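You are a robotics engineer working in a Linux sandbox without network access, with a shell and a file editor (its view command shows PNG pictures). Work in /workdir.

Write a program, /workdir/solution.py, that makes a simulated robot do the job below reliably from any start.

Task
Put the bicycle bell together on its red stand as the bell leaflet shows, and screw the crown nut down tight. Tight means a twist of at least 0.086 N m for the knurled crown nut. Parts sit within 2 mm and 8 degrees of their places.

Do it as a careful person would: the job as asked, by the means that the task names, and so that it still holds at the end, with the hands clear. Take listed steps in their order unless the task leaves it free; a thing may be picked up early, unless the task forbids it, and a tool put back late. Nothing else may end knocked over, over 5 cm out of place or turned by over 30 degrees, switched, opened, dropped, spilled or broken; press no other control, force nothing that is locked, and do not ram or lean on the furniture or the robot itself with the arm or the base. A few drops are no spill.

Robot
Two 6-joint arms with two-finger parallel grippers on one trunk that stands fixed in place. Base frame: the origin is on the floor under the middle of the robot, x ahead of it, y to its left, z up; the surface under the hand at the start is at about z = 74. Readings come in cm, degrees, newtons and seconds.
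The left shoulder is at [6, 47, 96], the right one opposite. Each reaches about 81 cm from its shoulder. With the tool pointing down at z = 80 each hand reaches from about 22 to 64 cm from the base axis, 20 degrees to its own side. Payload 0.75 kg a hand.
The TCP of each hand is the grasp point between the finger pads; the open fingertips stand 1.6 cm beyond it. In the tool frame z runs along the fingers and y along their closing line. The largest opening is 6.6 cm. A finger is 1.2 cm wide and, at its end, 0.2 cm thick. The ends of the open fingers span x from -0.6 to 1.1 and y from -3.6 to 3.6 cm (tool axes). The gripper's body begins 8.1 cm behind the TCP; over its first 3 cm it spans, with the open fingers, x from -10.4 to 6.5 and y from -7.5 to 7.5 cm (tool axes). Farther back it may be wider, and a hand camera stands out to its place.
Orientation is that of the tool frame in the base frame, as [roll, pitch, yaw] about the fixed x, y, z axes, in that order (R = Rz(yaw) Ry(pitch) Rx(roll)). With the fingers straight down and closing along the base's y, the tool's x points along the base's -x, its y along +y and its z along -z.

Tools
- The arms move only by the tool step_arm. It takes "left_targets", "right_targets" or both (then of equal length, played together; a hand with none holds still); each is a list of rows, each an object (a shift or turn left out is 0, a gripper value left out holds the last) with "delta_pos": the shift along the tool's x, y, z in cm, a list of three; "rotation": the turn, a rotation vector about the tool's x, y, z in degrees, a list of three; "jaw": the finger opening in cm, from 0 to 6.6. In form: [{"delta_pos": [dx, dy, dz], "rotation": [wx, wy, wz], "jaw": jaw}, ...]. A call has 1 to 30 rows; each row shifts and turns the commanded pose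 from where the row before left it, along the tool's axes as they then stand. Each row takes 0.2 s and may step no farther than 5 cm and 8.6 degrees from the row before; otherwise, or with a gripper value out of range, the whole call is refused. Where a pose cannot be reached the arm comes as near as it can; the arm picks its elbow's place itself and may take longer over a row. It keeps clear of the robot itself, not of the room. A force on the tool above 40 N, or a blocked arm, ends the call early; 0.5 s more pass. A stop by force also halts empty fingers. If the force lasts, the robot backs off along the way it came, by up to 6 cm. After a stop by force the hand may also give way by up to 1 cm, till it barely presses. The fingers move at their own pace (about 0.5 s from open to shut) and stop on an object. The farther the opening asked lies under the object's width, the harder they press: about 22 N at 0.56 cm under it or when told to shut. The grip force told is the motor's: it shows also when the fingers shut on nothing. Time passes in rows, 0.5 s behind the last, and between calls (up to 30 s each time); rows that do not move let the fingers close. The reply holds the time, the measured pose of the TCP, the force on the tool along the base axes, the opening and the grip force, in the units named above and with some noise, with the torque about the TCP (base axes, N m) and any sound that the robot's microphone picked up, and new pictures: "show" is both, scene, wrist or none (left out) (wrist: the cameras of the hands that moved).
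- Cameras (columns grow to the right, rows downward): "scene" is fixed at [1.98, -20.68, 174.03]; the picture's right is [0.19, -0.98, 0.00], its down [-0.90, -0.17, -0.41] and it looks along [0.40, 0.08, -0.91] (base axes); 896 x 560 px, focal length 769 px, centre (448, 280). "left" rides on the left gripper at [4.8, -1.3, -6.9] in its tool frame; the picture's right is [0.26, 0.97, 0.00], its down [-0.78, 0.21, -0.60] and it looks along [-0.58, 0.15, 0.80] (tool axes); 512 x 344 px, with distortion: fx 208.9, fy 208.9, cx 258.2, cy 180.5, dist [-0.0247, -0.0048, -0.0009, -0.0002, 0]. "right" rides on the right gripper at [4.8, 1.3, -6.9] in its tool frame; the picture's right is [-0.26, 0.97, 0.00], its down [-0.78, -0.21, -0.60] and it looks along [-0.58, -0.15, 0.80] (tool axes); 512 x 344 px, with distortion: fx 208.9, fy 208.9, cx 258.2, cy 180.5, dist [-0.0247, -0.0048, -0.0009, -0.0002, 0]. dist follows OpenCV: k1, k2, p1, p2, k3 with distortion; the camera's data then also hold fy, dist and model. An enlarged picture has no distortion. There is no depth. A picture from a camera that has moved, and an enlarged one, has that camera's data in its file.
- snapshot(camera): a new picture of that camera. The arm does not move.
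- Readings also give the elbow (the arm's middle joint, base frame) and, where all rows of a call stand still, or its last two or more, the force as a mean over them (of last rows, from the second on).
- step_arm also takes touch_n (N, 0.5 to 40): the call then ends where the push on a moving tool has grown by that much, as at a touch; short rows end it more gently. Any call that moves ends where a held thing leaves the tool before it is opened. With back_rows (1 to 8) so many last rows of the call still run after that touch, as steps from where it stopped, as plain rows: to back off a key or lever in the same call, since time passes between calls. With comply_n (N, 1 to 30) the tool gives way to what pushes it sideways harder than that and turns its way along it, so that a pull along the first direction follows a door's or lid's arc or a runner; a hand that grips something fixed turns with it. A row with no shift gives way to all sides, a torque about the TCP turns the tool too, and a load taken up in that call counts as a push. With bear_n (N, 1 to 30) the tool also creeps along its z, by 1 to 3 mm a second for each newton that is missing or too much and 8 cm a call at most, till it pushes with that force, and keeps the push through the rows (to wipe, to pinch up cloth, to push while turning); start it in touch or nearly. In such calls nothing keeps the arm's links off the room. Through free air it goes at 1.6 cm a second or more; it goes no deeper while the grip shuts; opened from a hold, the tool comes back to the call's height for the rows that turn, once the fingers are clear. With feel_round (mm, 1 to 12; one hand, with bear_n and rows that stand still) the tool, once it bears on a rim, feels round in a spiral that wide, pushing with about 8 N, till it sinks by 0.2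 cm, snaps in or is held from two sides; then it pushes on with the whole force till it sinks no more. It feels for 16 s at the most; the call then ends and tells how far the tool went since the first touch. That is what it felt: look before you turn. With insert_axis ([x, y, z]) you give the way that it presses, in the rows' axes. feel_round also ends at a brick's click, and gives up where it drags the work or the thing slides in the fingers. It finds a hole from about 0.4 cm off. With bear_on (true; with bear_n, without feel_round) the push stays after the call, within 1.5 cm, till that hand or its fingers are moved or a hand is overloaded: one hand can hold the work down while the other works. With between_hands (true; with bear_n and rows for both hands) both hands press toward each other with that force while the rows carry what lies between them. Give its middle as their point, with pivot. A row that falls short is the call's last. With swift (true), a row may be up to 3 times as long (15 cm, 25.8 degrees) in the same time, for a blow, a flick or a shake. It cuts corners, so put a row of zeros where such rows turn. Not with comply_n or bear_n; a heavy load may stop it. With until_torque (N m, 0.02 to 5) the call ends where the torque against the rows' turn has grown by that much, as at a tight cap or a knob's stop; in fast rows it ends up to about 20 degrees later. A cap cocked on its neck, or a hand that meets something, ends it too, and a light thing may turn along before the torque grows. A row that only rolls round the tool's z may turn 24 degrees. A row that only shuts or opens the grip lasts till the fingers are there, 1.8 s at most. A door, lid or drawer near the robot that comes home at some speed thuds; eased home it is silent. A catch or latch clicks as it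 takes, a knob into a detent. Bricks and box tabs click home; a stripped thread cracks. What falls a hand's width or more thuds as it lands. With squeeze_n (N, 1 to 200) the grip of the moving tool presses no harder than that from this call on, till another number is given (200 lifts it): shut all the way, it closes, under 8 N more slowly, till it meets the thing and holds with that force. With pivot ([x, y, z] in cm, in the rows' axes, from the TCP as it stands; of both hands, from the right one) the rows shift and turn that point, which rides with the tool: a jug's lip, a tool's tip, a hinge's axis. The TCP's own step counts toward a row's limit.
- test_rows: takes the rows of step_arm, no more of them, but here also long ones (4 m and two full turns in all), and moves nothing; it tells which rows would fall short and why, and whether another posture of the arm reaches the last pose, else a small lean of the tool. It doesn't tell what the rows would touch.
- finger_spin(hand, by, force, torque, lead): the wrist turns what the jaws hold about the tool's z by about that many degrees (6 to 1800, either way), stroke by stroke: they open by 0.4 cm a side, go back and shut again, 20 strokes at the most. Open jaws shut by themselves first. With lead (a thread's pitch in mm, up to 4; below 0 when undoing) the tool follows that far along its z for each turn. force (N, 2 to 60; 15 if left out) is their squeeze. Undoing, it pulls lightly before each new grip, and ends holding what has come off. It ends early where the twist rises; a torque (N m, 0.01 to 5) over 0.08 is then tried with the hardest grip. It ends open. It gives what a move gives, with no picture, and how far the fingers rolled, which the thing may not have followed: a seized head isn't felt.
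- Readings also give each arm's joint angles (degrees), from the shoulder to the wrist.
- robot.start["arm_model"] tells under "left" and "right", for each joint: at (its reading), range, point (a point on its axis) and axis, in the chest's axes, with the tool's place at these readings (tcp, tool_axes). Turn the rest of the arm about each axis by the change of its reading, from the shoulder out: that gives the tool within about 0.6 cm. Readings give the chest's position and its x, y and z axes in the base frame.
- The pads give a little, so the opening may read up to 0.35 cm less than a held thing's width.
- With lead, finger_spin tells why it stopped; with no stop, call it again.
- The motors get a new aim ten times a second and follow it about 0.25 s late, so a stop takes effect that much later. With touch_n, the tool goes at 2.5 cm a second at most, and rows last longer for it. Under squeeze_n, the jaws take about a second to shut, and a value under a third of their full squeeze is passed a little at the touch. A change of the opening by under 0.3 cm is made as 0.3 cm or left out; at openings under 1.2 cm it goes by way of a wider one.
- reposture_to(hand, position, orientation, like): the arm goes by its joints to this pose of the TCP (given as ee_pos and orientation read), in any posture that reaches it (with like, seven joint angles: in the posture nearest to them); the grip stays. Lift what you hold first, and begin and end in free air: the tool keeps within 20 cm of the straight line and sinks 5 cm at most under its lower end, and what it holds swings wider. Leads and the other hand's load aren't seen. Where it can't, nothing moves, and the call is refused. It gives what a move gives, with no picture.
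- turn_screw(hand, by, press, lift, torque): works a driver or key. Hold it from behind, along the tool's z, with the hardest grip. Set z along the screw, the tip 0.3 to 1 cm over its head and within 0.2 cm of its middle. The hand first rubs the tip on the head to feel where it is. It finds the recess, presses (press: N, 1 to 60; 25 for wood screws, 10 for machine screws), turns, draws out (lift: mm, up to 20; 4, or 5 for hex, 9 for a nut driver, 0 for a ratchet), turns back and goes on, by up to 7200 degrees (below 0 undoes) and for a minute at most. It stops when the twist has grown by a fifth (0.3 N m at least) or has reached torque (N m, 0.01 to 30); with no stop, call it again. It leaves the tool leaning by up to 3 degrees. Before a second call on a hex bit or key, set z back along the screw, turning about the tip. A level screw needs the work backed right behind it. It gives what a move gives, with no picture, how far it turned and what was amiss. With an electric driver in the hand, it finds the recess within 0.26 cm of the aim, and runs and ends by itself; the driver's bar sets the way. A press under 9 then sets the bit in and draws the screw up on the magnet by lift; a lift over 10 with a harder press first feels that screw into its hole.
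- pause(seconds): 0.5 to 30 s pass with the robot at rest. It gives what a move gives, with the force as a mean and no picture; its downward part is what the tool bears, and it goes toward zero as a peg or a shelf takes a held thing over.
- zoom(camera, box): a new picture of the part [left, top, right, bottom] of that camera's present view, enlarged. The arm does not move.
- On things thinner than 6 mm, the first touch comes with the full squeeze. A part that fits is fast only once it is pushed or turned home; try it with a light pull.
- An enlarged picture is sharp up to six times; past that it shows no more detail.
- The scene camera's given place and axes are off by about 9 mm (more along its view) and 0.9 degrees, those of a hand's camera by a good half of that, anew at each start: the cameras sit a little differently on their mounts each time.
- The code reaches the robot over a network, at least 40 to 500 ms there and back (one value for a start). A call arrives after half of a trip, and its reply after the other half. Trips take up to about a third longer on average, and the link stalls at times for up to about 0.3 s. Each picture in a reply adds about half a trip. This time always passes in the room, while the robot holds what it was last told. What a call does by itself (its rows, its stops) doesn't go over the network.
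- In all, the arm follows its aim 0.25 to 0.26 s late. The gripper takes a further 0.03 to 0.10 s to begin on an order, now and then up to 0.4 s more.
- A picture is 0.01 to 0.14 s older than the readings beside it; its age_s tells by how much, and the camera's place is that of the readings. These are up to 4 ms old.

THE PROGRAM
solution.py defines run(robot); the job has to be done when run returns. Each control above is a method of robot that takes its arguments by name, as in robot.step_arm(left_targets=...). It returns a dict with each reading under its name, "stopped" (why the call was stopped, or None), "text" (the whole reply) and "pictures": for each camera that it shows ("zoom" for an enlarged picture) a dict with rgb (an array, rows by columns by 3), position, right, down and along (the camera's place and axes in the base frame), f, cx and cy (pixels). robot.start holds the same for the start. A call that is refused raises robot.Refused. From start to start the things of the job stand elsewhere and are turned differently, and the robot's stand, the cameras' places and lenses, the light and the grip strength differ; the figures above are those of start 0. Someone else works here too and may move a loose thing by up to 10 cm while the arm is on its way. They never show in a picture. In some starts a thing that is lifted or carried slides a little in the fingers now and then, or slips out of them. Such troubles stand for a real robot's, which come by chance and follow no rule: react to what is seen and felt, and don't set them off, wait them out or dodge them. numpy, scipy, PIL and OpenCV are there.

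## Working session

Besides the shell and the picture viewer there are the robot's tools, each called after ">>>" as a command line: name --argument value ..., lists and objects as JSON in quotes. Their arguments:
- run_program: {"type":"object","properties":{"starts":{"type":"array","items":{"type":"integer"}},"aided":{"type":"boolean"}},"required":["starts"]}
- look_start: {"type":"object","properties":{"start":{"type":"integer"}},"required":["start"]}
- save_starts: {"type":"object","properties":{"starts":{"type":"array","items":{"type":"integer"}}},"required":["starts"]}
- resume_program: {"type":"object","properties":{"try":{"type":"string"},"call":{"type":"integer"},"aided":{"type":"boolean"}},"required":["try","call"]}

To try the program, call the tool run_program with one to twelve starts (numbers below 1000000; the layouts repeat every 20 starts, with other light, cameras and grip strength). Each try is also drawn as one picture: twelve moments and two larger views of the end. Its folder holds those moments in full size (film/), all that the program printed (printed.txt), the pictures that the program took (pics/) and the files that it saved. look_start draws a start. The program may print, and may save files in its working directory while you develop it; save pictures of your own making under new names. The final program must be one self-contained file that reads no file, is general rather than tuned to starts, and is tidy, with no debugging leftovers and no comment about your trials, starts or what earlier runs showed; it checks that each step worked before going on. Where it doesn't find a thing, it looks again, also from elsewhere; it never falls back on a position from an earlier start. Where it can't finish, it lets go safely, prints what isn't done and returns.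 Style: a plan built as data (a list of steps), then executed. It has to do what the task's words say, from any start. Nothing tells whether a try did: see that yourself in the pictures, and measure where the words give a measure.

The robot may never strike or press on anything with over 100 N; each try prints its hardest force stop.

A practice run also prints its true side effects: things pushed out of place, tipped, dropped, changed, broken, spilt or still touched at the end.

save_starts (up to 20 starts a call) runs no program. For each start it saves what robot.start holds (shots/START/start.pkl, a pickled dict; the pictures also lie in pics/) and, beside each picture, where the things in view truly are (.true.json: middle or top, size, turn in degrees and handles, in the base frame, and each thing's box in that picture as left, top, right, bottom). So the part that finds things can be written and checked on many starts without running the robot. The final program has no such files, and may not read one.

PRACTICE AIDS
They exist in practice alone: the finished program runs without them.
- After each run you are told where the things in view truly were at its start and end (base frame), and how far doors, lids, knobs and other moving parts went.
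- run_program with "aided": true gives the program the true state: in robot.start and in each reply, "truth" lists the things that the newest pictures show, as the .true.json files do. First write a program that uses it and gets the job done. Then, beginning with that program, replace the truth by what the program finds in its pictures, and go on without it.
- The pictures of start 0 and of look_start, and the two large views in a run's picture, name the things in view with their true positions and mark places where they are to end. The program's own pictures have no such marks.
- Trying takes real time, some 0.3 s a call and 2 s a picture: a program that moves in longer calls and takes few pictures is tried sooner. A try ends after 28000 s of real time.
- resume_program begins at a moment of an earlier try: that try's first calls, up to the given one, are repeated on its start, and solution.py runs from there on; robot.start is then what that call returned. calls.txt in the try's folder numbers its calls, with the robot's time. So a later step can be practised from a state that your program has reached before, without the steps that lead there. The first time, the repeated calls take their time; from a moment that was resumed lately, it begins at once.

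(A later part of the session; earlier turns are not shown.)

```bash
cd /workdir && cat dev/job.py
```

```text
# ---------------------------------------------------------------- handling the parts

SQUEEZE = 10
# The highest cost of a way to move a part that is still worth trying.
AWKWARD = 25.0


def crowding(clearance):
    return np.where(clearance < 0.04, np.inf, (np.maximum(0.3 - clearance, 0) / 0.2) ** 2)


class Seat:
    """A part's place and yaw, the heights of the pin ends that its mouth has to pass, and how far it may drop.

    A part that sits on a pin of another one names that carrier and the pin's end on it. One with wide eyes may lean."""

    def __init__(self, name, place, tips, yaw=0.0, drop=0.3, carrier=None, pin_end=None, leans=(0,)):
        self.name, self.pose, self.tips, self.carrier, self.pin_end = name, spun(yaw, place), np.array(tips), carrier, pin_end
        self.heights, self.leans = np.linspace(0.08, drop, 4), np.array(leans)


class Job(Bench):
    # Planning

    def target(self, seat):
        """The seat's pose, following the carrier's pin where there is one."""
        if seat.carrier is None:
            return seat.pose
        end = apply(self.parts[seat.carrier.name].pose, seat.pin_end)[:2]
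        if seat.name != 'spring':
            return pose((*end, seat.pose[2, 3]))
        x, y = SPRING_PIN - end
        return spun(np.degrees(np.arctan2(y, x)), (*(end + SPRING_PIN) / 2, seat.pose[2, 3]))

    def rests(self, part):
        """Poses in which to put a part down on a free place that both hands reach, and their costs."""
        spots = cells((-10,), range(-8, 9, 2))
        loose = [other.spot for other in self.parts.values() if other is not part and other.pose is not None]
        room = np.linalg.norm(spots[:, None] - np.reshape(loose, (-1, 3)), axis=2).min(1, initial=7)
        middle = np.mean([arm.shoulder[1] for arm in self.arms.values()])
        spot = spots[np.argmax(room - np.abs(spots[:, 1] - middle) / 10)]
        tilts = np.arange(-108, 109, 9)
        lying = np.r_[about(0, tilts), about(1, tilts)] @ pose(-part.middle)
        lying = pose(np.outer(-apply(lying, part.cloud)[..., 2].min(1), UP)) @ lying
        targets = spun(all_round(8) + RNG.uniform(0, 45), spot)[:, None] @ lying
        return targets.reshape(-1, 4, 4), np.tile(np.abs(tilts) / 7, 16)

    def taking(self, part, grip):
        """The cost of the room that the fingers have around a part, and how far they should be open."""
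        hand, width = part.pose @ part.grips[grip], part.widths[grip]
        if gripper_distance(apply(inverse(part.grips[grip]), part.cloud), width + 0.2, width + 1).min() < 0:
            return np.inf, None
        hands = np.array([drawn_back(hand, height) for height in (0, 1, 3)])
        return min((crowding(self.room.clearance(hands, width, width + spare, [part.name]).min()) + cost, width + spare)
                   for spare, cost in ((0.9, 0), (0.6, 1), (0.35, 4)))

    def letting_go(self, part, hand, width, heights):
        """The cost of letting go at this pose of the hand or a little higher, and how much higher."""
        hands = pose(np.outer(heights, UP)) @ hand
        costs = crowding(self.room.clearance(hands, width, width + part.slack, [part.name])) + 4 * heights
        return costs.min(), heights[costs.argmin()]

    def best_way(self, part, targets, costs, heights, watch):
        """The cheapest way to take a part to one of the targets, as arm, grip's number and target; or None.

        To watch is to want the camera high over the target."""
        best, picks, places = (AWKWARD, None), {}, {}
        for arm in [self.arm] if self.arm.load else self.arms.values():
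            if arm.load:
                grips, widths, fetching = inverse(arm.held)[None], [arm.width], np.zeros(1)
            else:
                grips, widths, hands = part.grips, part.widths, part.pose @ part.grips
                fetching = (part.costs + 0.6 * arm.strain(hands) + ((180 - slant(hands)) / 50) ** 2 + (arm.obliquity(hands) / 50) ** 2
                            + 0.3 * (arm is not self.arm) + AWKWARD * (headroom(hands, widths.min()) < 0))
            target, grip = np.nonzero((targets[:, 2, :3] @ grips[:, :3, 2].T < -0.55) & (np.add.outer(costs, fetching) < AWKWARD))
            hands = targets[target] @ grips[grip]
            total = (costs[target] + fetching[grip] + arm.strain(hands) + watch * (arm.obliquity(hands) / 20) ** 2
                     + AWKWARD * (headroom(raised(hands, heights[-1]), min(widths)) < 0))
            for k in np.argsort(total):
                if total[k] >= best[0]:
                    break
                if grip[k] not in picks:
                    picks[grip[k]] = 0 if arm.load else self.taking(part, grip[k])[0]
                if total[k] + picks[grip[k]] < best[0]:
                    key = tuple(np.round(hands[k, :3], 2).ravel())
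                    if key not in places:
                        places[key] = self.letting_go(part, hands[k], widths[grip[k]], heights)[0]
                    cost = total[k] + picks[grip[k]] + places[key]
                    best = min(best, (cost, (arm, grip[k], targets[target[k]])), key=lambda way: way[0])
        note('way', part.name, 'seat' if watch else 'rest', float(best[0]), *(() if best[1] is None else (best[1][0].hand, 'tilt %d' % slant(best[1][2]))))  #D
        return best[1]

    def way_to_seat(self, seat):
        part = self.parts[seat.name]
        targets = self.target(seat) @ part.twins[:, None] @ about(0, seat.leans)
        return self.best_way(part, targets.reshape(-1, 4, 4), np.tile((seat.leans / 9) ** 2, part.turns), seat.heights, True)

    def way_to_rest(self, part):
        way = self.best_way(part, *self.rests(part), np.array([0.05, 0.2, 0.4]), False)
        if way is None:
            raise Setback(f'there is no way to move the {part.name}')
        return way

    # Acting

    def pick(self, part, arm, grip):
        self.use(arm)
        _LOG['tag'] = 'pick ' + part.name  #D
        hand, width = part.grips[grip], part.widths[grip]
        opening, tilt = self.taking(part, grip)[1], 0.5 if slant(part.pose) < 1 else 3
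        self.room.go(arm, drawn_back(part.pose @ hand, 3.0), opening)
        note('pick', part.name, arm.hand, 'q', arm.q.round(), 'w', width, 'tool z', hand[:3, 2], 'y', hand[:3, 1])  #D
        seen = self.look_at(part, part.pose, sigmas(0.12, 0.12, 0.08, tilt, tilt, 3), sigmas(0.3, 0.3, 0.1, tilt, tilt, 6))
        arm.shift(drawn_back(seen @ hand, 0.45))
        arm.halt()
        seen = self.look_at(part, seen, sigmas(0.05, 0.05, 0.05, tilt / 2, tilt / 2, 1), sigmas(0.15, 0.15, 0.1, tilt, tilt, 4))
        arm.settle(seen @ hand, 0.07, 0.05, rounds=25)
        held = inverse(arm.pose) @ seen
        arm.grip(0, squeeze_n=SQUEEZE)
        arm.wait(1.0)
        self.room.put(part, None)
        note('gripped', part.name, arm.jaw, arm.reply[arm.hand + '_grip_force'], gap(inverse(arm.pose) @ seen, held, np.zeros(3)))  #D
        if not max(width - 0.45, 0.3) < arm.jaw < width + 0.15:
            arm.grip(opening)
            raise Setback(f'the fingers missed the {part.name}')
        arm.load, arm.held, arm.width = part, held, width
        arm.shift(raised(arm.pose, max(10.2 - part.spot[2], 2) if part.spot[2] > 6 else 2), 0.15)
        arm.halt()
        self.check_load()

    def release(self):
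        """Lets go and draws the hand back."""
        arm, part = self.arm, self.arm.load
        self.room.put(part, arm.pose @ arm.held)
        arm.load = None
        arm.grip(arm.width + part.slack)
        note('released', arm.jaw, gap(arm.pose @ arm.held, part.pose, part.pose[:3, 3]))  #D
        arm.shift(drawn_back(arm.pose, max(10.5 - arm.pose[2, 3], 2) if arm.pose[2, 3] > 6 else 2), 0.25)

    def lay_down(self):
        """Puts the held part on the board, as nearly upright as the hand can."""
        arm, part = self.arm, self.arm.load
        _LOG['tag'] = 'lay ' + part.name  #D
        target = self.way_to_rest(part)[2]
        hand = target @ inverse(arm.held)
        hand = raised(hand, self.letting_go(part, hand, arm.width, np.array([0.05, 0.2, 0.4]))[1])
        self.room.go(arm, raised(hand, 1.5))
        arm.shift(raised(hand, 0.3))
        arm.settle(hand, 0.3, 0.06, slides=2, rounds=12)
        arm.picture(apply(target, part.middle), 2.1 * part.radius + 2)  #D
        self.release()
        self.room.put(part, None)
        part.spot[2] = 0

    def hover(self, seat):
        """Holds the part over its seat, and returns the hand's pose at the seat and the height to let go from."""
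        arm, part = self.arm, self.arm.load
        for _ in range(4):
            way = self.way_to_seat(seat)
            if way is None:
                break
            target = way[2]
            self.room.go(arm, raised(target @ inverse(arm.held), seat.tips[0] - apply(target, part.mouth)[2] + 0.9))
            drift, moved = self.drift(), self.check_load()
            cost, height = self.letting_go(part, target @ inverse(arm.held), arm.width, seat.heights)
            note('hover q', arm.q.round(), 'oblique %d' % arm.obliquity(arm.pose), 'release', height, float(cost), 'moved', moved)  #D
            if moved < 0.3 and cost < AWKWARD:
                return drift @ target, height
        raise Setback(f'the {part.name} lies badly in the fingers')

    def engage(self, target, tip, across):
        """Lowers the part's mouth over the end of a pin, and tells whether it went freely."""
        arm, part = self.arm, self.arm.load
        rise = tip - apply(target, part.mouth)[2]
        for _ in range(3):
            arm.settle(raised(target, rise + 0.25) @ inverse(arm.held), across, 0.1, apply(arm.held, part.mouth))
            if self.check_load() < 0.15:
                break
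        goal, before = raised(target, rise - 0.25), apply(arm.held, part.mouth)
        arm.settle(goal @ inverse(arm.held), 1.5 * across, 0.06, before, slides=0 if across < 0.1 else 2)
        self.check_load()
        miss = apply(arm.pose @ arm.held, part.mouth) - apply(goal, part.mouth)
        note('engaged', miss)  #D
        return miss[2] < 0.16 and np.linalg.norm(miss[:2]) < 0.25

    def insert(self, seat):
        arm, part = self.arm, self.arm.load
        _LOG['tag'] = 'insert ' + part.name  #D
        for _ in range(3):
            target, height = self.hover(seat)
            if all(self.engage(target, tip, 0.04 if tip == seat.tips[-1] else 0.1) for tip in seat.tips):
                arm.settle(raised(target, height) @ inverse(arm.held), 0.15, 0.08, apply(arm.held, part.mouth), slides=2, rounds=15)
                arm.picture(apply(target, part.middle), 2.1 * part.radius + 1)  #D
                self.release()
                self.room.put(part, self.target(seat))
                return
            arm.shift(raised(arm.pose, seat.tips[0] - seat.tips[-1] + 0.9))
        raise Setback(f'the {part.name} does not go onto its pin')

    def inspect(self, seat):
        """Checks from the side that a part sits in its place."""
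        part = self.parts[seat.name]
        _LOG['tag'] = 'inspect ' + part.name  #D
        self.overlook(apply(part.pose, part.middle), 14, 42)
        drift = self.drift()
        where = inverse(drift) @ self.look_at(part, drift @ part.pose, sigmas(0.04, 0.04, 0.08, 2, 2, 5),
                                              sigmas(0.1, 0.1, 0.4, 6, 6, 8), drift)
        where = part.nearest_twin(where, seat.pose)
        self.room.put(part, where)
        miss = gap(where, seat.pose, seat.pose[:3, 3])
        note('INSPECT', part.name, miss); spy(self.arm, part.name)  #D
        if not self.is_seated(seat):
            raise Setback(f'the {part.name} does not sit in its place')

    def is_seated(self, seat):
        part = self.parts[seat.name]
        where = part.nearest_twin(part.pose, seat.pose)
        miss = gap(where, seat.pose, seat.pose[:3, 3])
        return np.linalg.norm(miss[:2]) < 0.2 and abs(miss[2]) < 0.2 and slant(where) < 10 and (part.turns > 2 or abs(miss[5]) < 7)

    def back_off(self):
        """Notes a part that has left the fingers, and lifts the hand clear."""
        arm = self.arm
        arm.wait(1.0)
        if arm.load and arm.jaw < 0.55 * arm.width:
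            spot = arm.load.under(arm.pose @ arm.held)
            spot[2] = PLATE if np.linalg.norm(spot[:2]) < 2.7 else floor(spot)
            arm.load.spot, arm.load = spot, None
            note('DROPPED', spot)  #D
        if arm.pose[2, 3] < 12:
            arm.shift(drawn_back(arm.pose, 3))
            arm.halt()

    # Steps of the plan

    def make_room(self):
        for arm in self.arms.values():
            arm.halt()
            self.room.park(arm)

    def calibrate(self, hand):
        _LOG['tag'] = 'cal'  #D
        self.use(self.arms[hand])
        calibrate(self.arm, self.room)
        find_fingertips(self.arm, self.room)

    def take_stock(self, *names):
        """Finds the parts that lie about. One that isn't found now is searched for when its turn comes."""
        pictures = self.survey(cells((-12, -4, 4, 12), range(-32, 25, 8)))
        for name in names:
            self.follow_leads(self.parts[name], pictures)

    def mount(self, seat):
        """Takes a part from wherever it lies to its seat, by way of the board if it has to be turned over."""
        part = self.parts[seat.name]
        note('=====', part.name)  #D
        for _ in range(5):
            if self.arm.load:
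                self.lay_down()
            if part.pose is None:
                self.search(part)
            if self.is_seated(seat):
                break
            way = self.way_to_seat(seat)
            self.pick(part, *(way or self.way_to_rest(part))[:2])
            if way:
                self.insert(seat)
                break
        else:
            raise Setback(f'the {part.name} does not come to lie upright')
        self.inspect(seat)
        if seat.carrier:
            carrier = self.parts[seat.carrier.name]; where = carrier.pose  #D
            try: self.inspect(seat.carrier)  #D
            except Setback as e: note('CARRIER', str(e)); self.room.put(carrier, where)  #D
        self.fitted.append(part)

    def sight_nut(self):
        """Where the arm sees the nut on its thread, and how high it stands there."""
        nut = self.parts['nut']
        drift = self.drift()
        seen = self.look_at(nut, drift @ pose(UP * nut.pose[2, 3]), sigmas(0.03, 0.03, 0.1, 0.3, 0.3, 5),
                            sigmas(0.05, 0.05, 0.2, 0, 0, 4), drift)
        self.room.put(nut, inverse(drift) @ seen)
        note('NUT', nut.pose[:3, 3]); spy(self.arm, 'nut', 'dome', 'stand')  #D
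        return seen[:3, 3], nut.pose[2, 3]

    def take_nut(self, hand, squeeze):
        """Grips the nut, aiming a little low, since turning makes the hand climb."""
        arm = self.arm
        arm.settle(hand, 0.07, 0.08, rounds=12)
        aim, play = arm.chain.holding(arm.q)
        arm.take_aim(aim + 0.35 * play * (0, 1, 1, 0, 0, 0))
        arm.grip(0, squeeze_n=squeeze)

    def run_down(self, point, low):
        """One long stroke with a light grip. It tells whether the nut resisted."""
        arm = self.arm
        self.take_nut(arm.wrench(point, -155), 15 if low else 9)
        axis, jaw = apply(inverse(arm.pose), point), arm.jaw
        for _ in range(15 if low else 6):
            free = arm.spin(20, 5, until_torque=0.04) if low else arm.spin(52, 11, until_torque=0.05)
            moved = apply(arm.pose, axis) - point
            note('   spun', free, arm.twist, arm.jaw, moved)  #D
            if not free or np.linalg.norm(moved[:2]) > 0.25 or abs(arm.jaw - jaw) > 0.12:
                return True
            if abs(moved[2]) > 0.2:
                break
        return False

    def pull_tight(self, point):
        """One short stroke with the hardest grip. It returns the twists that were felt on the way."""
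        arm, twists = self.arm, []
        self.take_nut(arm.wrench(point, -10) @ pose((-0.3, 0, 0)), 200)
        for _ in range(6):
            arm.spin(4, 2)
            twists.append(arm.twist)
        note('   hard', twists, arm.jaw, arm.reply[arm.hand + '_grip_force'])  #D
        arm.halt()
        return np.array(twists)

    def screw_down(self, seat):
        nut = self.parts[seat.name]
        if nut.pose is None:
            self.mount(seat)
        _LOG['tag'] = 'screw'  #D
        self.use(min(self.arms.values(), key=lambda arm: np.linalg.norm(arm.shoulder)))
        arm, resisted = self.arm, False
        start = arm.wrench(UP * (nut.pose[2, 3] + 0.42), -155)
        self.room.go(arm, raised(start, 2), 2.6)
        arm.shift(raised(start, 0.3))
        for _ in range(30):
            arm.spin((-10 if resisted else -155) - arm.q[5] - arm.errors[5], 22)
            arm.halt()
            point, height = self.sight_nut()
            try:
                if resisted:
                    twists = self.pull_tight(point + 0.42 * UP)
                    resisted = twists[2:].mean() > 0.06
                    if np.sort(twists)[-2] > 0.15 and height < 8.99:
                        return
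                else:
                    resisted = self.run_down(point + 0.42 * UP, height < 9.05)
            finally:
                arm.grip(2.6)
        raise Setback('the nut does not get tight')

    def withdraw(self):
        if self.arm.load:
            self.lay_down()
        self.back_off()
        self.room.park(self.arm)


# ---------------------------------------------------------------- the plan

LEVER_SEAT = Seat('lever', (*LEVER_PIN, PLATE), [7.08], yaw=-136.3)
ROTOR_SEAT = Seat('rotor', (0, 0, 7.11), [9.7, 8.75], yaw=90, drop=0.6)
NUT_SEAT = Seat('nut', (0, 0, 9.38), [9.7], drop=0.08)

# Each step is its name, the method that does it, and that method's arguments.
PLAN = [
    ('make room', Job.make_room),
    ('calibrate the left arm', Job.calibrate, 'left'),
    ('calibrate the right arm', Job.calibrate, 'right'),
    ('find the loose parts', Job.take_stock, 'dome', 'lever', 'nut', 'spring'),
    ('fit the lever', Job.mount, LEVER_SEAT),
    ('fit the spring', Job.mount, Seat('spring', (-0.09, -1.61, 6.45), [7.07], drop=0.35, carrier=LEVER_SEAT,
                                       pin_end=(*EAR_PIN, 0.7), leans=range(-12, 13, 3))),
    ('fit the gear', Job.mount, Seat('gear', (*GEAR_PIN, PLATE), [7.08], yaw=8.2, drop=0.5)),
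    ('fit the pinion', Job.mount, Seat('pinion', (0, 0, 6.49), [9.7, 8.75], yaw=12.9, drop=1.2)),
    ('fit the rotor', Job.mount, ROTOR_SEAT),
    ('fit the first ring', Job.mount, Seat('first ring', (0, 1.5, 7.36), [7.96], carrier=ROTOR_SEAT, pin_end=(1.5, 0, 0.7))),
    ('fit the second ring', Job.mount, Seat('second ring', (0, -1.5, 7.36), [7.96], carrier=ROTOR_SEAT, pin_end=(-1.5, 0, 0.7))),
    ('fit the dome', Job.mount, Seat('dome', (0, 0, 6.7), [9.7], drop=0.5)),
    ('start the nut', Job.mount, NUT_SEAT),
    ('screw the nut down tight', Job.screw_down, NUT_SEAT),
    ('clear the hands', Job.withdraw),
]


def attempt(job, name, action, *arguments, tries=6):
    """Tries a step till it works, backing off after each setback, and tells whether it did."""
    for number in range(tries):
        try:
            if number:
                job.back_off()
            action(job, *arguments)
            return True
        except Setback as setback:
            note('SETBACK', name, str(setback)[:200])  #D
            print(f'Setback ({name}): {str(setback)[:80]}')
    return False


def run(robot):
    job = Job(robot)
    for number, step in enumerate(PLAN):
        save(job, number)  #D
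        if not attempt(job, *step):
            attempt(job, *PLAN[-1])
            print('Not done:', ', '.join(name for name, *_ in PLAN[number:-1]))
            return
    print('The bell is put together and its nut is tight.')
```

```bash
cd /workdir && ls runs | tail -8; for s in 300 303 312 314; do echo == $s; grep -A1 -E "INSPECT|SETBACK|CARRIER|tight route|DROPPED|STAND SLID" runs/029_start$s/log.txt | grep -E "INSPECT|SETBACK|CARRIER|tight route|DROPPED|STAND SLID|truth" | cut -c1-150; done
```

```text
028_start216
028_start217
028_start219
029_start300
029_start303
029_start312
029_start314
030_start303
== 300
[502 64] INSPECT lever [ 0.007  0.039  0.039  3.225 -2.832 -0.137]
[502 64]       truth thumb lever [-2.5 -1.3  6.9] yaw -90.000 tilt 5
[598 69] INSPECT spring [-0.043 -0.05   0.043 -8.397  2.654 -1.172]
[598 69]       truth return spring [-0.1 -1.7  6.8] yaw 179.000 tilt 5
[606 71] INSPECT lever [ 0.012  0.052  0.074  3.986 -3.634  2.418]
[606 71]       truth thumb lever [-2.5 -1.4  6.9] yaw -87.000 tilt 6
[641 73]    tight route -0.028
[731 76] INSPECT gear [ 0.002 -0.056  0.078 -5.947  2.443  0.02 ]
[731 76]       truth white gear [-0.1  1.5  6.7] yaw -57.000 tilt 7
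[838 82] INSPECT pinion [-0.011  0.012  0.006  0.099  0.243 -1.79 ]
[838 82]       truth brass pinion [0.  0.  6.8] yaw 11.000 tilt 0
[931 86] INSPECT rotor [-0.038  0.016 -0.003  0.481  0.769 -1.899]
[931 86]       truth green rotor [0.  0.  7.6] yaw -92.000 tilt 1
[1022 92] INSPECT first ring [ 0.06   0.032  0.031 -2.108 -0.388  0.351]
[1022 92]       truth striker ring [0.  1.5 7.6] yaw -46.000 tilt 2
[1032 94] INSPECT rotor [ 0.002  0.047  0.041 -1.244 -0.196 -1.909]
[1032 94]       truth green rotor [0.  0.  7.6] yaw -92.000 tilt 2
[1144 99] INSPECT second ring [-0.086  0.042  0.048  0.448  0.044  0.921]
[1144 99]       truth striker ring [0.  1.5 7.6] yaw -46.000 tilt 0
[1162 101] INSPECT rotor [-0.017  0.042  0.051  0.065  0.427 -1.927]
[1162 101]       truth green rotor [0.  0.  7.6] yaw -92.000 tilt 0
[1338 112] INSPECT dome [ 0.002  0.028 -0.015 -0.898 -1.13  -0.557]
[1338 112]       truth chrome dome [0.  0.  7.8] yaw 5.000 tilt 1
[1415 116] INSPECT nut [-0.021 -0.012  0.011  0.099  0.322 -0.628]
[1415 116]       truth knurled crown nut [ 0.  0. 10.] yaw -145.000 tilt 0
[1730 134] STAND SLID
== 303
[509 67] INSPECT lever [ 0.027  0.023  0.031  2.751 -3.636  0.04 ]
[509 67]       truth thumb lever [-2.5 -1.3  6.9] yaw -90.000 tilt 5
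[572 68] SETBACK fit the spring the fingers missed the spring
[650 73] SETBACK fit the spring the fingers missed the spring
[798 81] INSPECT spring [ 0.02  -0.007 -0.016  0.098  1.906  1.115]
[798 81]       truth return spring [ 0.  -1.6  6.8] yaw -179.000 tilt 4
[804 83] INSPECT lever [ 0.014  0.025  0.054  2.813 -4.34   2.783]
[804 83]       truth thumb lever [-2.5 -1.4  6.9] yaw -87.000 tilt 6
[878 87] INSPECT gear [-0.02  -0.071  0.053 -6.368  2.205  0.485]
[878 87]       truth white gear [-0.1  1.5  6.7] yaw 172.000 tilt 7
[984 94] INSPECT pinion [-0.011  0.037  0.009  0.083  0.203  0.308]
[984 94]       truth brass pinion [0.  0.  6.8] yaw 90.000 tilt 0
[1085 99] INSPECT rotor [-0.042  0.     0.003  0.838  0.638  1.844]
[1085 99]       truth green rotor [0.  0.  7.6] yaw 92.000 tilt 1
[1185 105] INSPECT first ring [-0.169  0.05  -0.03  -3.336  1.146  0.656]
[1185 105]       truth striker ring [-0.1  1.4  7.5] yaw -45.000 tilt 4
[1196 106] INSPECT rotor [-0.02  -0.015  0.06  -3.037  1.005  3.749]
[1196 106]       truth green rotor [0.  0.  7.7] yaw 93.000 tilt 4
[1308 112] INSPECT second ring [ 0.056  0.047  0.095  0.439 -0.304 -0.491]
[1308 112]       truth striker ring [-0.1  1.4  7.6] yaw -45.000 tilt 0
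[1316 113] INSPECT rotor [-0.039  0.01   0.023 -0.285  0.147  2.605]
[1316 113]       truth green rotor [0.  0.  7.6] yaw 93.000 tilt 0
[1462 120] INSPECT dome [ 0.003 -0.023 -0.01   1.825 -0.474  0.223]
[1462 120]       truth chrome dome [ 0.  -0.1  7.8] yaw 94.000 tilt 1
[1520 121] SETBACK start the nut the fingers missed the nut
[1598 129] SETBACK start the nut the fingers missed the nut
[1671 135] SETBACK start the nut the fingers missed the nut
[1744 141] SETBACK start the nut the fingers missed the nut
[1820 148] SETBACK start the nut the fingers missed the nut
[1895 155] SETBACK start the nut the fingers missed the nut
== 312
[538 63]    tight route -1.089
[545 64] SETBACK fit the lever the lever is not where it was expected
[811 95] INSPECT lever [-0.008  0.056  0.067  4.02  -2.129 -0.064]
[811 95]       truth thumb lever [-2.5 -1.3  6.9] yaw -90.000 tilt 5
[926 100] INSPECT spring [-0.027 -0.004  0.001 -0.026  0.643 -1.451]
[926 100]       truth return spring [-0.1 -1.6  6.8] yaw 179.000 tilt 3
[933 101] INSPECT lever [-0.006  0.072  0.065  4.793 -2.292  0.805]
[933 101]       truth thumb lever [-2.5 -1.3  7. ] yaw -89.000 tilt 6
[1037 107] INSPECT gear [-0.022 -0.072  0.014 -5.735  2.383 -0.509]
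[1037 107]       truth white gear [-0.1  1.5  6.6] yaw 7.000 tilt 7
[1201 114] INSPECT pinion [-0.014  0.026  0.022 -0.11   0.278  2.376]
[1201 114]       truth brass pinion [0.  0.  6.8] yaw 92.000 tilt 0
[1300 118] INSPECT rotor [-0.021  0.023  0.002  0.171  0.167  0.979]
[1300 118]       truth green rotor [0.  0.  7.6] yaw -89.000 tilt 0
[1398 124] INSPECT first ring [-0.028  0.046  0.013 -3.907  0.907  0.838]
[1398 124]       truth striker ring [-0.1  1.6  7.5] yaw -46.000 tilt 4
[1411 126] INSPECT rotor [-0.02  -0.022  0.067 -3.672  1.116  1.501]
[1411 126]       truth green rotor [0.  0.  7.7] yaw -88.000 tilt 4
[1507 132] INSPECT second ring [ 0.046  0.014  0.068  0.195 -0.499 -0.171]
[1507 132]       truth striker ring [-0.1  1.6  7.6] yaw -47.000 tilt 0
[1516 134] INSPECT rotor [-0.029 -0.028  0.036 -0.65  -0.293  0.066]
[1516 134]       truth green rotor [-0.1  0.   7.6] yaw -89.000 tilt 0
[1605 140] INSPECT dome [-0.002  0.027  0.043  0.059 -1.416  0.087]
[1605 140]       truth chrome dome [-0.1  0.   7.8] yaw -94.000 tilt 1
[1712 145] INSPECT nut [ 0.022 -0.053 -0.024  0.14  -0.081  0.876]
[1712 145]       truth knurled crown nut [-0.1  0.  10. ] yaw 19.000 tilt 0
== 314
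[546 68] INSPECT lever [-0.003  0.036  0.029  4.021 -2.988  2.149]
[546 68]       truth thumb lever [-2.5 -1.4  7. ] yaw -88.000 tilt 5
[647 72] INSPECT spring [-0.014 -0.055 -0.019 -8.805  0.263  0.073]
[647 72]       truth return spring [-0.1 -1.7  6.8] yaw -179.000 tilt 4
[654 73] INSPECT lever [ 0.022  0.044  0.048  4.16  -2.619  0.45 ]
[654 73]       truth thumb lever [-2.5 -1.3  6.9] yaw -90.000 tilt 5
[840 79] INSPECT gear [-0.013 -0.061  0.067 -5.946  2.926 -0.936]
[840 79]       truth white gear [-0.1  1.5  6.7] yaw -75.000 tilt 7
[975 84] INSPECT pinion [-0.006 -0.002  0.017  0.066  0.266 -0.022]
[975 84]       truth brass pinion [0.  0.  6.8] yaw -64.000 tilt 0
[1084 89] INSPECT rotor [-0.013  0.024  0.018  1.183  1.443  4.417]
[1084 89]       truth green rotor [0.  0.  7.6] yaw -86.000 tilt 2
[1181 93] INSPECT first ring [-0.114  0.012  0.064 -1.734  0.128  0.635]
[1181 93]       truth striker ring [-0.1  1.5  7.6] yaw -47.000 tilt 1
[1196 95] INSPECT rotor [-0.006  0.015  0.003 -1.253  0.309  4.475]
[1196 95]       truth green rotor [0.  0.  7.6] yaw -86.000 tilt 1
[1319 100] INSPECT second ring [ 0.052 -0.098  0.106  0.244  0.06  -4.253]
[1319 100]       truth striker ring [-0.2  1.5  7.6] yaw -45.000 tilt 0
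[1335 102] INSPECT rotor [-0.008  0.012  0.008  0.169 -0.019  5.932]
[1335 102]       truth green rotor [0.  0.  7.6] yaw -84.000 tilt 0
[1366 103] SETBACK fit the dome stopped in row 10 (right hand): the held thing left the tool; the commanded pose is now the measured one
[1367 103] DROPPED [  5.882 -25.394   0.   ]
[1502 115] INSPECT dome [ 0.007  0.011 -0.012 -0.332 -0.016  0.706]
[1502 115]       truth chrome dome [0.  0.  7.8] yaw -179.000 tilt 0
[1535 116] SETBACK start the nut stopped in row 7 (right hand): the held thing left the tool; the commanded pose is now the measured one
[1537 116] DROPPED [13.587 -3.017 -0.9  ]
[1698 131] SETBACK start the nut the fingers missed the nut
[1829 141] INSPECT nut [-0.011  0.019  0.034  0.165 -0.159 -0.216]
[1829 141]       truth knurled crown nut [ 0.  0. 10.] yaw -90.000 tilt 0
[2149 158] STAND SLID
```

```bash
cd /workdir; cat fake.py; cat t0.py
```

```text
# planner check on the true layouts, with nominal calibration
import pickle,numpy as np,os,json,glob,sys,time
os.makedirs('/tmp/w',exist_ok=True); os.chdir('/tmp/w')
exec(open('/workdir/solution.py').read())
LAST=[0]
def note(*a):
    if a[0]=='way': LAST[0]=a[3]
NAMES={'thumb lever':'lever','return spring':'spring','chrome dome':'dome','knurled crown nut':'nut'}
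def from_truth(part,t,S):
    off={'lever':46.3}.get(part.name,0)
    c=apply(spun(-off),part.cloud); c=(c.min(0)+c.max(0))/2
    w=pose(np.array(t['centre'])-S)@spun(t['yaw'])@pose(-c)@spun(-off)
    if t['tilt']>60: w=w@pose(part.middle)@about(0,t['tilt'])@pose(-part.middle)
    low=apply(w,part.cloud); return raised(w,(floor(low).max() if w[2,3]<.6 else .9)-low[:,2].min())
def setup(s):
    class R: start=pickle.load(open('/workdir/shots/%d/start.pkl'%s,'rb'))
    T={}
    for f in sorted(glob.glob('/workdir/shots/%d/pics/*.true.json'%s)):
        d=json.load(open(f)); d=d if isinstance(d,list) else d.get('things',d)
        for t in d: T.setdefault(t['name'],t)
    S=np.array(T['bell stand']['centre'])*(1,1,0)+(0,0,74.9)
    job=Job(R)
    for a in job.arms.values(): a.errors[12:15]=WORKPLACE-S
    for k,n in NAMES.items():
        if k in T: job.room.put(job.parts[n],from_truth(job.parts[n],T[k],S))
    return job,S
if __name__=='__main__':
  for s in map(int,sys.argv[2:]):
    job,S=setup(s); print('start',s,S[:2])
    for name,f,*a in PLAN:
        if f is not Job.mount: continue
        seat=a[0]; part=job.parts[seat.name]; t=time.time()
        for k in range(3):
            if part.pose is None or (sys.argv[1]!='all' and part.name not in sys.argv[1].split(',')): break
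            way=job.way_to_seat(seat); kind='seat'
            if way is None:
                try: way=job.way_to_rest(part); kind='REST'
                except Setback: print('  ',part.name,'NONE'); break
            arm,grip,tg=way; g=part.grips[grip]; h=tg@g
            print('   %-11s'%part.name,kind,'%.1f'%LAST[0],arm.hand[0],'w',part.widths[grip],'pick',arm.joints_for(part.pose@g).round().astype(int),'place',arm.joints_for(h).round().astype(int),'obl %d tilt %d roll %d left %d'%(arm.obliquity(h),180-slant(h),np.degrees(np.arcsin(h[2,1])),slant(tg)),np.round(job.letting_go(part,h,part.widths[grip],seat.heights),2),'%.1fs'%(time.time()-t))
            if kind=='seat': break
            job.room.put(part,spun(heading(tg),(*tg[:2,3],0)))
        job.room.put(part,seat.pose)
import os,sys; sys.path.insert(0,'/workdir')
from m import *
os.makedirs('/tmp/w',exist_ok=True)
for f in ('dbg','arm','kit','find','room','cal','bench','job'): exec(open('/workdir/dev/%s.py'%f).read())
def note(*a): print(*['%.3f'%x if isinstance(x,float) else x for x in a])
def show(*a): pass
P=make_parts()
def inhand(v):
    w=View(v.d,inverse(v.hand)@v.camera); w.n=v.n; w.jaw=v.jaw; return w
LOG=_LOG
```

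```bash
cd /workdir && awk -F'[][ ]' '$2>=505 && $2<=800' runs/029_start303/log.txt | cut -c1-200 | head -70
```

```text
[509 66] drift 0.56/0.56 n816 [-0.037 -0.008  0.034  0.042 -0.033  0.01 ]
[509 67] look lever 0.55/0.56 n289 [-0.019 -0.012 -0.026  2.751 -3.636  0.039]
[509 67] INSPECT lever [ 0.027  0.023  0.031  2.751 -3.636  0.04 ]
[509 67]       truth thumb lever [-2.5 -1.3  6.9] yaw -90.000 tilt 5
[509 67] ## step 5 calls None
[509 67] ===== spring
[509 68] way spring seat 3.306 left tilt 8
[517 68] pick spring left q [-73.  30. 105.  35.  41.  81.] w 0.520 tool z [ 0.407 -0.    -0.914] y [-0. -1.  0.]
[517 68] look spring 0.43/0.44 n199 [-0.069 -0.014  0.021 -0.175 -0.036  0.043]
[520 68] look spring 0.43/0.44 n233 [-0.018  0.034 -0.007  0.012  0.009  0.319]
[521 68]    refused
[522 68]    refused
[524 68]    refused
[525 68]    refused
[526 68]    refused
[567 68]    settled 24 slides left 0 aims 3 s 45 [-0.262 -0.067 -3.641 -0.618 -0.079  1.007]
[570 68] gripped spring 0.000 22.400 [ 0.05  -0.036 -0.044  0.181  0.002 -0.069]
[572 68] SETBACK fit the spring the fingers missed the spring
[577 68] ===== spring
[585 72] EXAMINE spring merits [0.714 0.681] score 0.495 [-12.208   0.851   0.279] tilt 0 yaw -1 low 0.00 sights 0.88 | 13.1 t0 z0.00, 12.7 t3 z-0.26, 12.3 t4 z-0.22, 11.4 t176 z-0.40, 11.4 t176 z-0.4
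[585 72]       truth return spring [-12.2   0.9   0.3] yaw -1.000 tilt 0
[585 72] way spring seat 3.303 left tilt 8
[594 72] pick spring left q [-74.  30. 105.  35.  42.  80.] w 0.520 tool z [ 0.407 -0.    -0.914] y [-0. -1.  0.]
[594 73] look spring 0.44/0.44 n199 [-0.047  0.014  0.013 -0.171 -0.071 -0.556]
[597 73] look spring 0.45/0.44 n231 [-0.011  0.028  0.01  -0.016  0.01   0.044]
[598 73]    refused
[599 73]    refused
[600 73]    refused
[602 73]    refused
[603 73]    refused
[645 73]    settled 24 slides left 0 aims 2 s 46 [-0.147 -0.243 -4.333 -0.195  0.338 -1.531]
[648 73] gripped spring 0.040 0.000 [ 0.004 -0.052  0.015  0.06  -0.006 -0.193]
[650 73] SETBACK fit the spring the fingers missed the spring
[655 73] ===== spring
[663 76] EXAMINE spring merits [0.709 0.67 ] score 0.548 [-12.22    0.841   0.136] tilt 4 yaw -1 low -0.23 sights 0.87 | 13.5 t4 z-0.23, 13.5 t3 z-0.20, 13.3 t0 z0.00, 12.9 t6 z-0.21, 12.3 t175 z-0.42
[663 76]       truth return spring [-12.2   0.9   0.3] yaw -1.000 tilt 0
[663 77] way spring seat 4.770 left tilt 6
[674 77] pick spring left q [-60.  32.  96.  -6.  49. -56.] w 0.520 tool z [-0.105 -0.104 -0.989] y [ 0.     0.995 -0.105]
[674 77] look spring 0.33/0.38 n199 [ 0.108  0.051 -0.201  2.073  0.093 -0.851]
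[678 78] look spring 0.28/0.30 n229 [-0.023  0.031  0.061 -0.179 -1.653 -0.662]
[715 78]    settled 24 slides left 3 aims 12 s 35 [-0.063  0.062 -0.096  0.212  0.009 -0.034]
[719 78] gripped spring 0.510 9.300 [-0.009 -0.009 -0.009  0.015 -0.011 -0.001]
[722 78] held spring 0.48/0.49 n151 [-0.018 -0.029 -0.03   0.484  1.925  0.367] jaw 0.510
[722 78] way spring seat 2.811 left tilt 6
[737 79] drift 0.54/0.50 n700 [ 0.002 -0.013  0.048 -0.034  0.063 -0.013]
[737 79] held spring 0.47/0.45 n144 [ 0.007  0.002 -0.013 -0.061  1.222 -0.845] jaw 0.510
[737 79] hover q [-57.  49.  53.   9.  83. 120.] oblique 22 release 0.080 0.727 moved 0.049
[740 79]    settled 1 slides left 3 aims 0 s 0 [-0.015 -0.017 -0.075 -0.249  0.157  0.051]
[740 79] held spring 0.52/0.51 n147 [ 0.002  0.001 -0.007  0.306  0.914 -0.129] jaw 0.510
[773 80]    settled 18 slides left 0 aims 5 s 31 [-0.008  0.035 -0.052 -0.481  0.89   0.098]
[773 80] held spring 0.42/0.45 n144 [ 0.003 -0.002 -0.015  0.266 -0.507 -0.067] jaw 0.510
[773 80] engaged [ 0.008 -0.034  0.066]
[778 80]    settled 3 slides left 1 aims 1 s 3 [ 0.05   0.021  0.027  0.092 -0.013 -0.168]
[780 80] released 0.970 [ 0.069  0.027  0.049  0.065 -0.167 -0.06 ]
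[798 81] drift 0.56/0.57 n782 [ 0.014 -0.046  0.059  0.054  0.077  0.165]
[798 81] look spring 0.35/0.34 n177 [ 0.039 -0.002 -0.016  0.078  1.907  0.237]
[798 81] INSPECT spring [ 0.02  -0.007 -0.016  0.098  1.906  1.115]
[798 81]       truth return spring [ 0.  -1.6  6.8] yaw -179.000 tilt 4
```

```bash
cd /workdir && awk -F'[][ ]' '$2>=975 && $2<=1100' runs/029_start314/log.txt | cut -c1-200 | head -40;  awk -F'[][ ]' '$2>=500 && $2<=640' runs/029_start312/log.txt | cut -c1-200 | head -30
```

```text
[975 84] drift 0.50/0.49 n565 [-0.028 -0.016 -0.019 -0.018 -0.051  0.038]
[975 84] look pinion 0.63/0.61 n135 [-0.005 -0.002  0.017  0.066  0.266 -0.022]
[975 84] INSPECT pinion [-0.006 -0.002  0.017  0.066  0.266 -0.022]
[975 84]       truth brass pinion [0.  0.  6.8] yaw -64.000 tilt 0
[975 84] ## step 8 calls None
[975 84] ===== rotor
[975 85] way rotor seat 1.984 left tilt 0
[991 85] pick rotor left q [ -47.   36.   91.  -24.   35. -131.] w 1.350 tool z [-0.402 -0.064 -0.914] y [-0.156  0.988  0.   ]
[991 85] look rotor 0.61/0.61 n353 [-0.011 -0.016  0.048  0.048  0.025 -0.021]
[995 85] look rotor 0.62/0.61 n389 [ 0.004 -0.026  0.01  -0.012 -0.003 -0.025]
[1012 85]    settled 9 slides left 3 aims 3 s 15 [-0.038 -0.052  0.001 -0.009  0.156 -0.27 ]
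[1015 85] gripped rotor 1.250 8.800 [-0.072 -0.021  0.08   0.024  0.042 -0.025]
[1019 85] held rotor 0.64/0.65 n287 [-0.006 -0.046  0.023 -0.232 -0.009 -0.761] jaw 1.290
[1019 85] way rotor seat 1.114 left tilt 0
[1025 87] drift 0.69/0.71 n412 [ 0.018  0.014  0.02  -0.01   0.111 -0.005]
[1025 87] held rotor 0.62/0.62 n288 [ 0.005 -0.005 -0.014 -0.038 -0.123 -0.074] jaw 1.290
[1025 87] hover q [ -55.   50.   50.  -12.   59. -152.] oblique 10 release 0.080 0.333 moved 0.020
[1032 87]    settled 3 slides left 3 aims 1 s 4 [ 0.039 -0.002  0.069  0.259  0.005 -0.034]
[1032 87] held rotor 0.61/0.61 n287 [ 0.002 -0.    -0.008 -0.027 -0.071 -0.022] jaw 1.290
[1036 87]    settled 2 slides left 0 aims 0 s 2 [-0.014  0.108 -0.018  0.206  0.123  0.182]
[1036 87] held rotor 0.58/0.59 n282 [-0.001  0.005 -0.006 -0.113 -0.433 -0.231] jaw 1.250
[1036 87] engaged [ 0.006 -0.102  0.022]
[1039 87]    settled 2 slides left 3 aims 1 s 1 [-0.035  0.009  0.015 -0.067  0.162  0.276]
[1039 87] held rotor 0.59/0.58 n285 [0.001 0.    0.006 0.084 0.188 0.056] jaw 1.250
[1072 87]    settled 16 slides left 0 aims 3 s 31 [ 0.019  0.007 -0.042 -0.096  0.02   0.364]
[1072 87] held rotor 0.60/0.57 n285 [-0.005 -0.001  0.012  0.338 -0.137 -0.145] jaw 1.290
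[1072 87] engaged [-0.015 -0.006  0.03 ]
[1075 87]    settled 1 slides left 1 aims 0 s 1 [-0.003  0.071 -0.034 -0.108  0.222 -0.072]
[1077 87] released 1.950 [-0.054  0.082 -0.244 -0.096  0.417 -0.271]
[1084 88] drift 0.52/0.52 n708 [ 0.025  0.04  -0.003 -0.142 -0.025 -0.059]
[1084 89] look rotor 0.66/0.66 n333 [-0.     0.015  0.018  1.183  1.453  4.414]
[1084 89] INSPECT rotor [-0.013  0.024  0.018  1.183  1.443  4.417]
[1084 89]       truth green rotor [0.  0.  7.6] yaw -86.000 tilt 2
[1084 89] ## step 9 calls None
[1084 89] ===== first ring
[1084 90] way first ring seat 2.348 left tilt 0
[1092 90] pick first ring left q [-34.  42.  82. -34.  66. -66.] w 1.290 tool z [-0.354 -0.354 -0.866] y [-0.707  0.707  0.   ]
[1092 90] look first ring 0.61/0.63 n257 [ 0.026 -0.028  0.085  0.148  0.189  0.428]
[1096 90] look first ring 0.66/0.66 n323 [-0.005 -0.005  0.012  0.009 -0.036  0.015]
[1099 90]    settled 1 slides left 3 aims 0 s 1 [ 0.029 -0.039  0.044  0.091 -0.011  0.31 ]
[510 62]    settled 14 slides left 0 aims 5 s 24 [ 0.016 -0.039  0.048 -0.81  -0.146 -0.002]
[510 63] held lever 0.43/0.43 n252 [-0.005  0.007  0.003 -0.832 -0.21  -0.1  ] jaw 1.460
[510 63] engaged [ 0.008  0.04  -0.009]
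[533 63]    settled 14 slides left 0 aims 7 s 21 [-0.128 -0.188 -1.179 -0.477  0.551 -0.279]
[535 63] released 2.050 [ 0.061  0.085  0.439  0.297 -0.239  0.168]
[538 63]    tight route -1.089
[545 64] drift 0.58/0.57 n694 [ 0.009  0.033  0.04   0.065 -0.118 -0.154]
[545 64] look lever 0.07/0.09 n264 [ 0.047 -0.005  0.096 -1.224  1.114 -1.984]
[545 64] SETBACK fit the lever the lever is not where it was expected
[552 64] ===== lever
[561 69] EXAMINE lever merits [0.263 0.226] score 0.131 [-2.451 -1.765  7.667] tilt 13 yaw -89 low 6.69 sights 0.81 | 2.9 t13 z6.69, 2.7 t32 z6.42, 2.0 t65 z6.33, 1.6 t36 z5.52, 1.3 t98 z6.04,
[561 69]       truth thumb lever [-7.5 -7.2  0.5] yaw 84.000 tilt 90
[612 74] leads lever 0.52 [-7.7 -7.3  0. ] 0.38 [-5.3 -5.6  2. ] 0.36 [-0.4 -4.   7. ] 0.35 [1.2 3.2 6.2] 0.34 [-6.7 -4.6  0. ]
[627 78] EXAMINE lever merits [0.354 0.333] score 0.454 [-7.593 -7.279  0.823] tilt 90 yaw 79 low -0.10 sights 0.49 | 13.5 t90 z-0.10, 13.4 t90 z-0.10, 13.3 t90 z-0.11, 13.1 t90 z-0.09, 4.8 t120 z-0.8
[627 78]       truth thumb lever [-7.5 -7.2  0.5] yaw 84.000 tilt 90
[627 78] FALSE?
```

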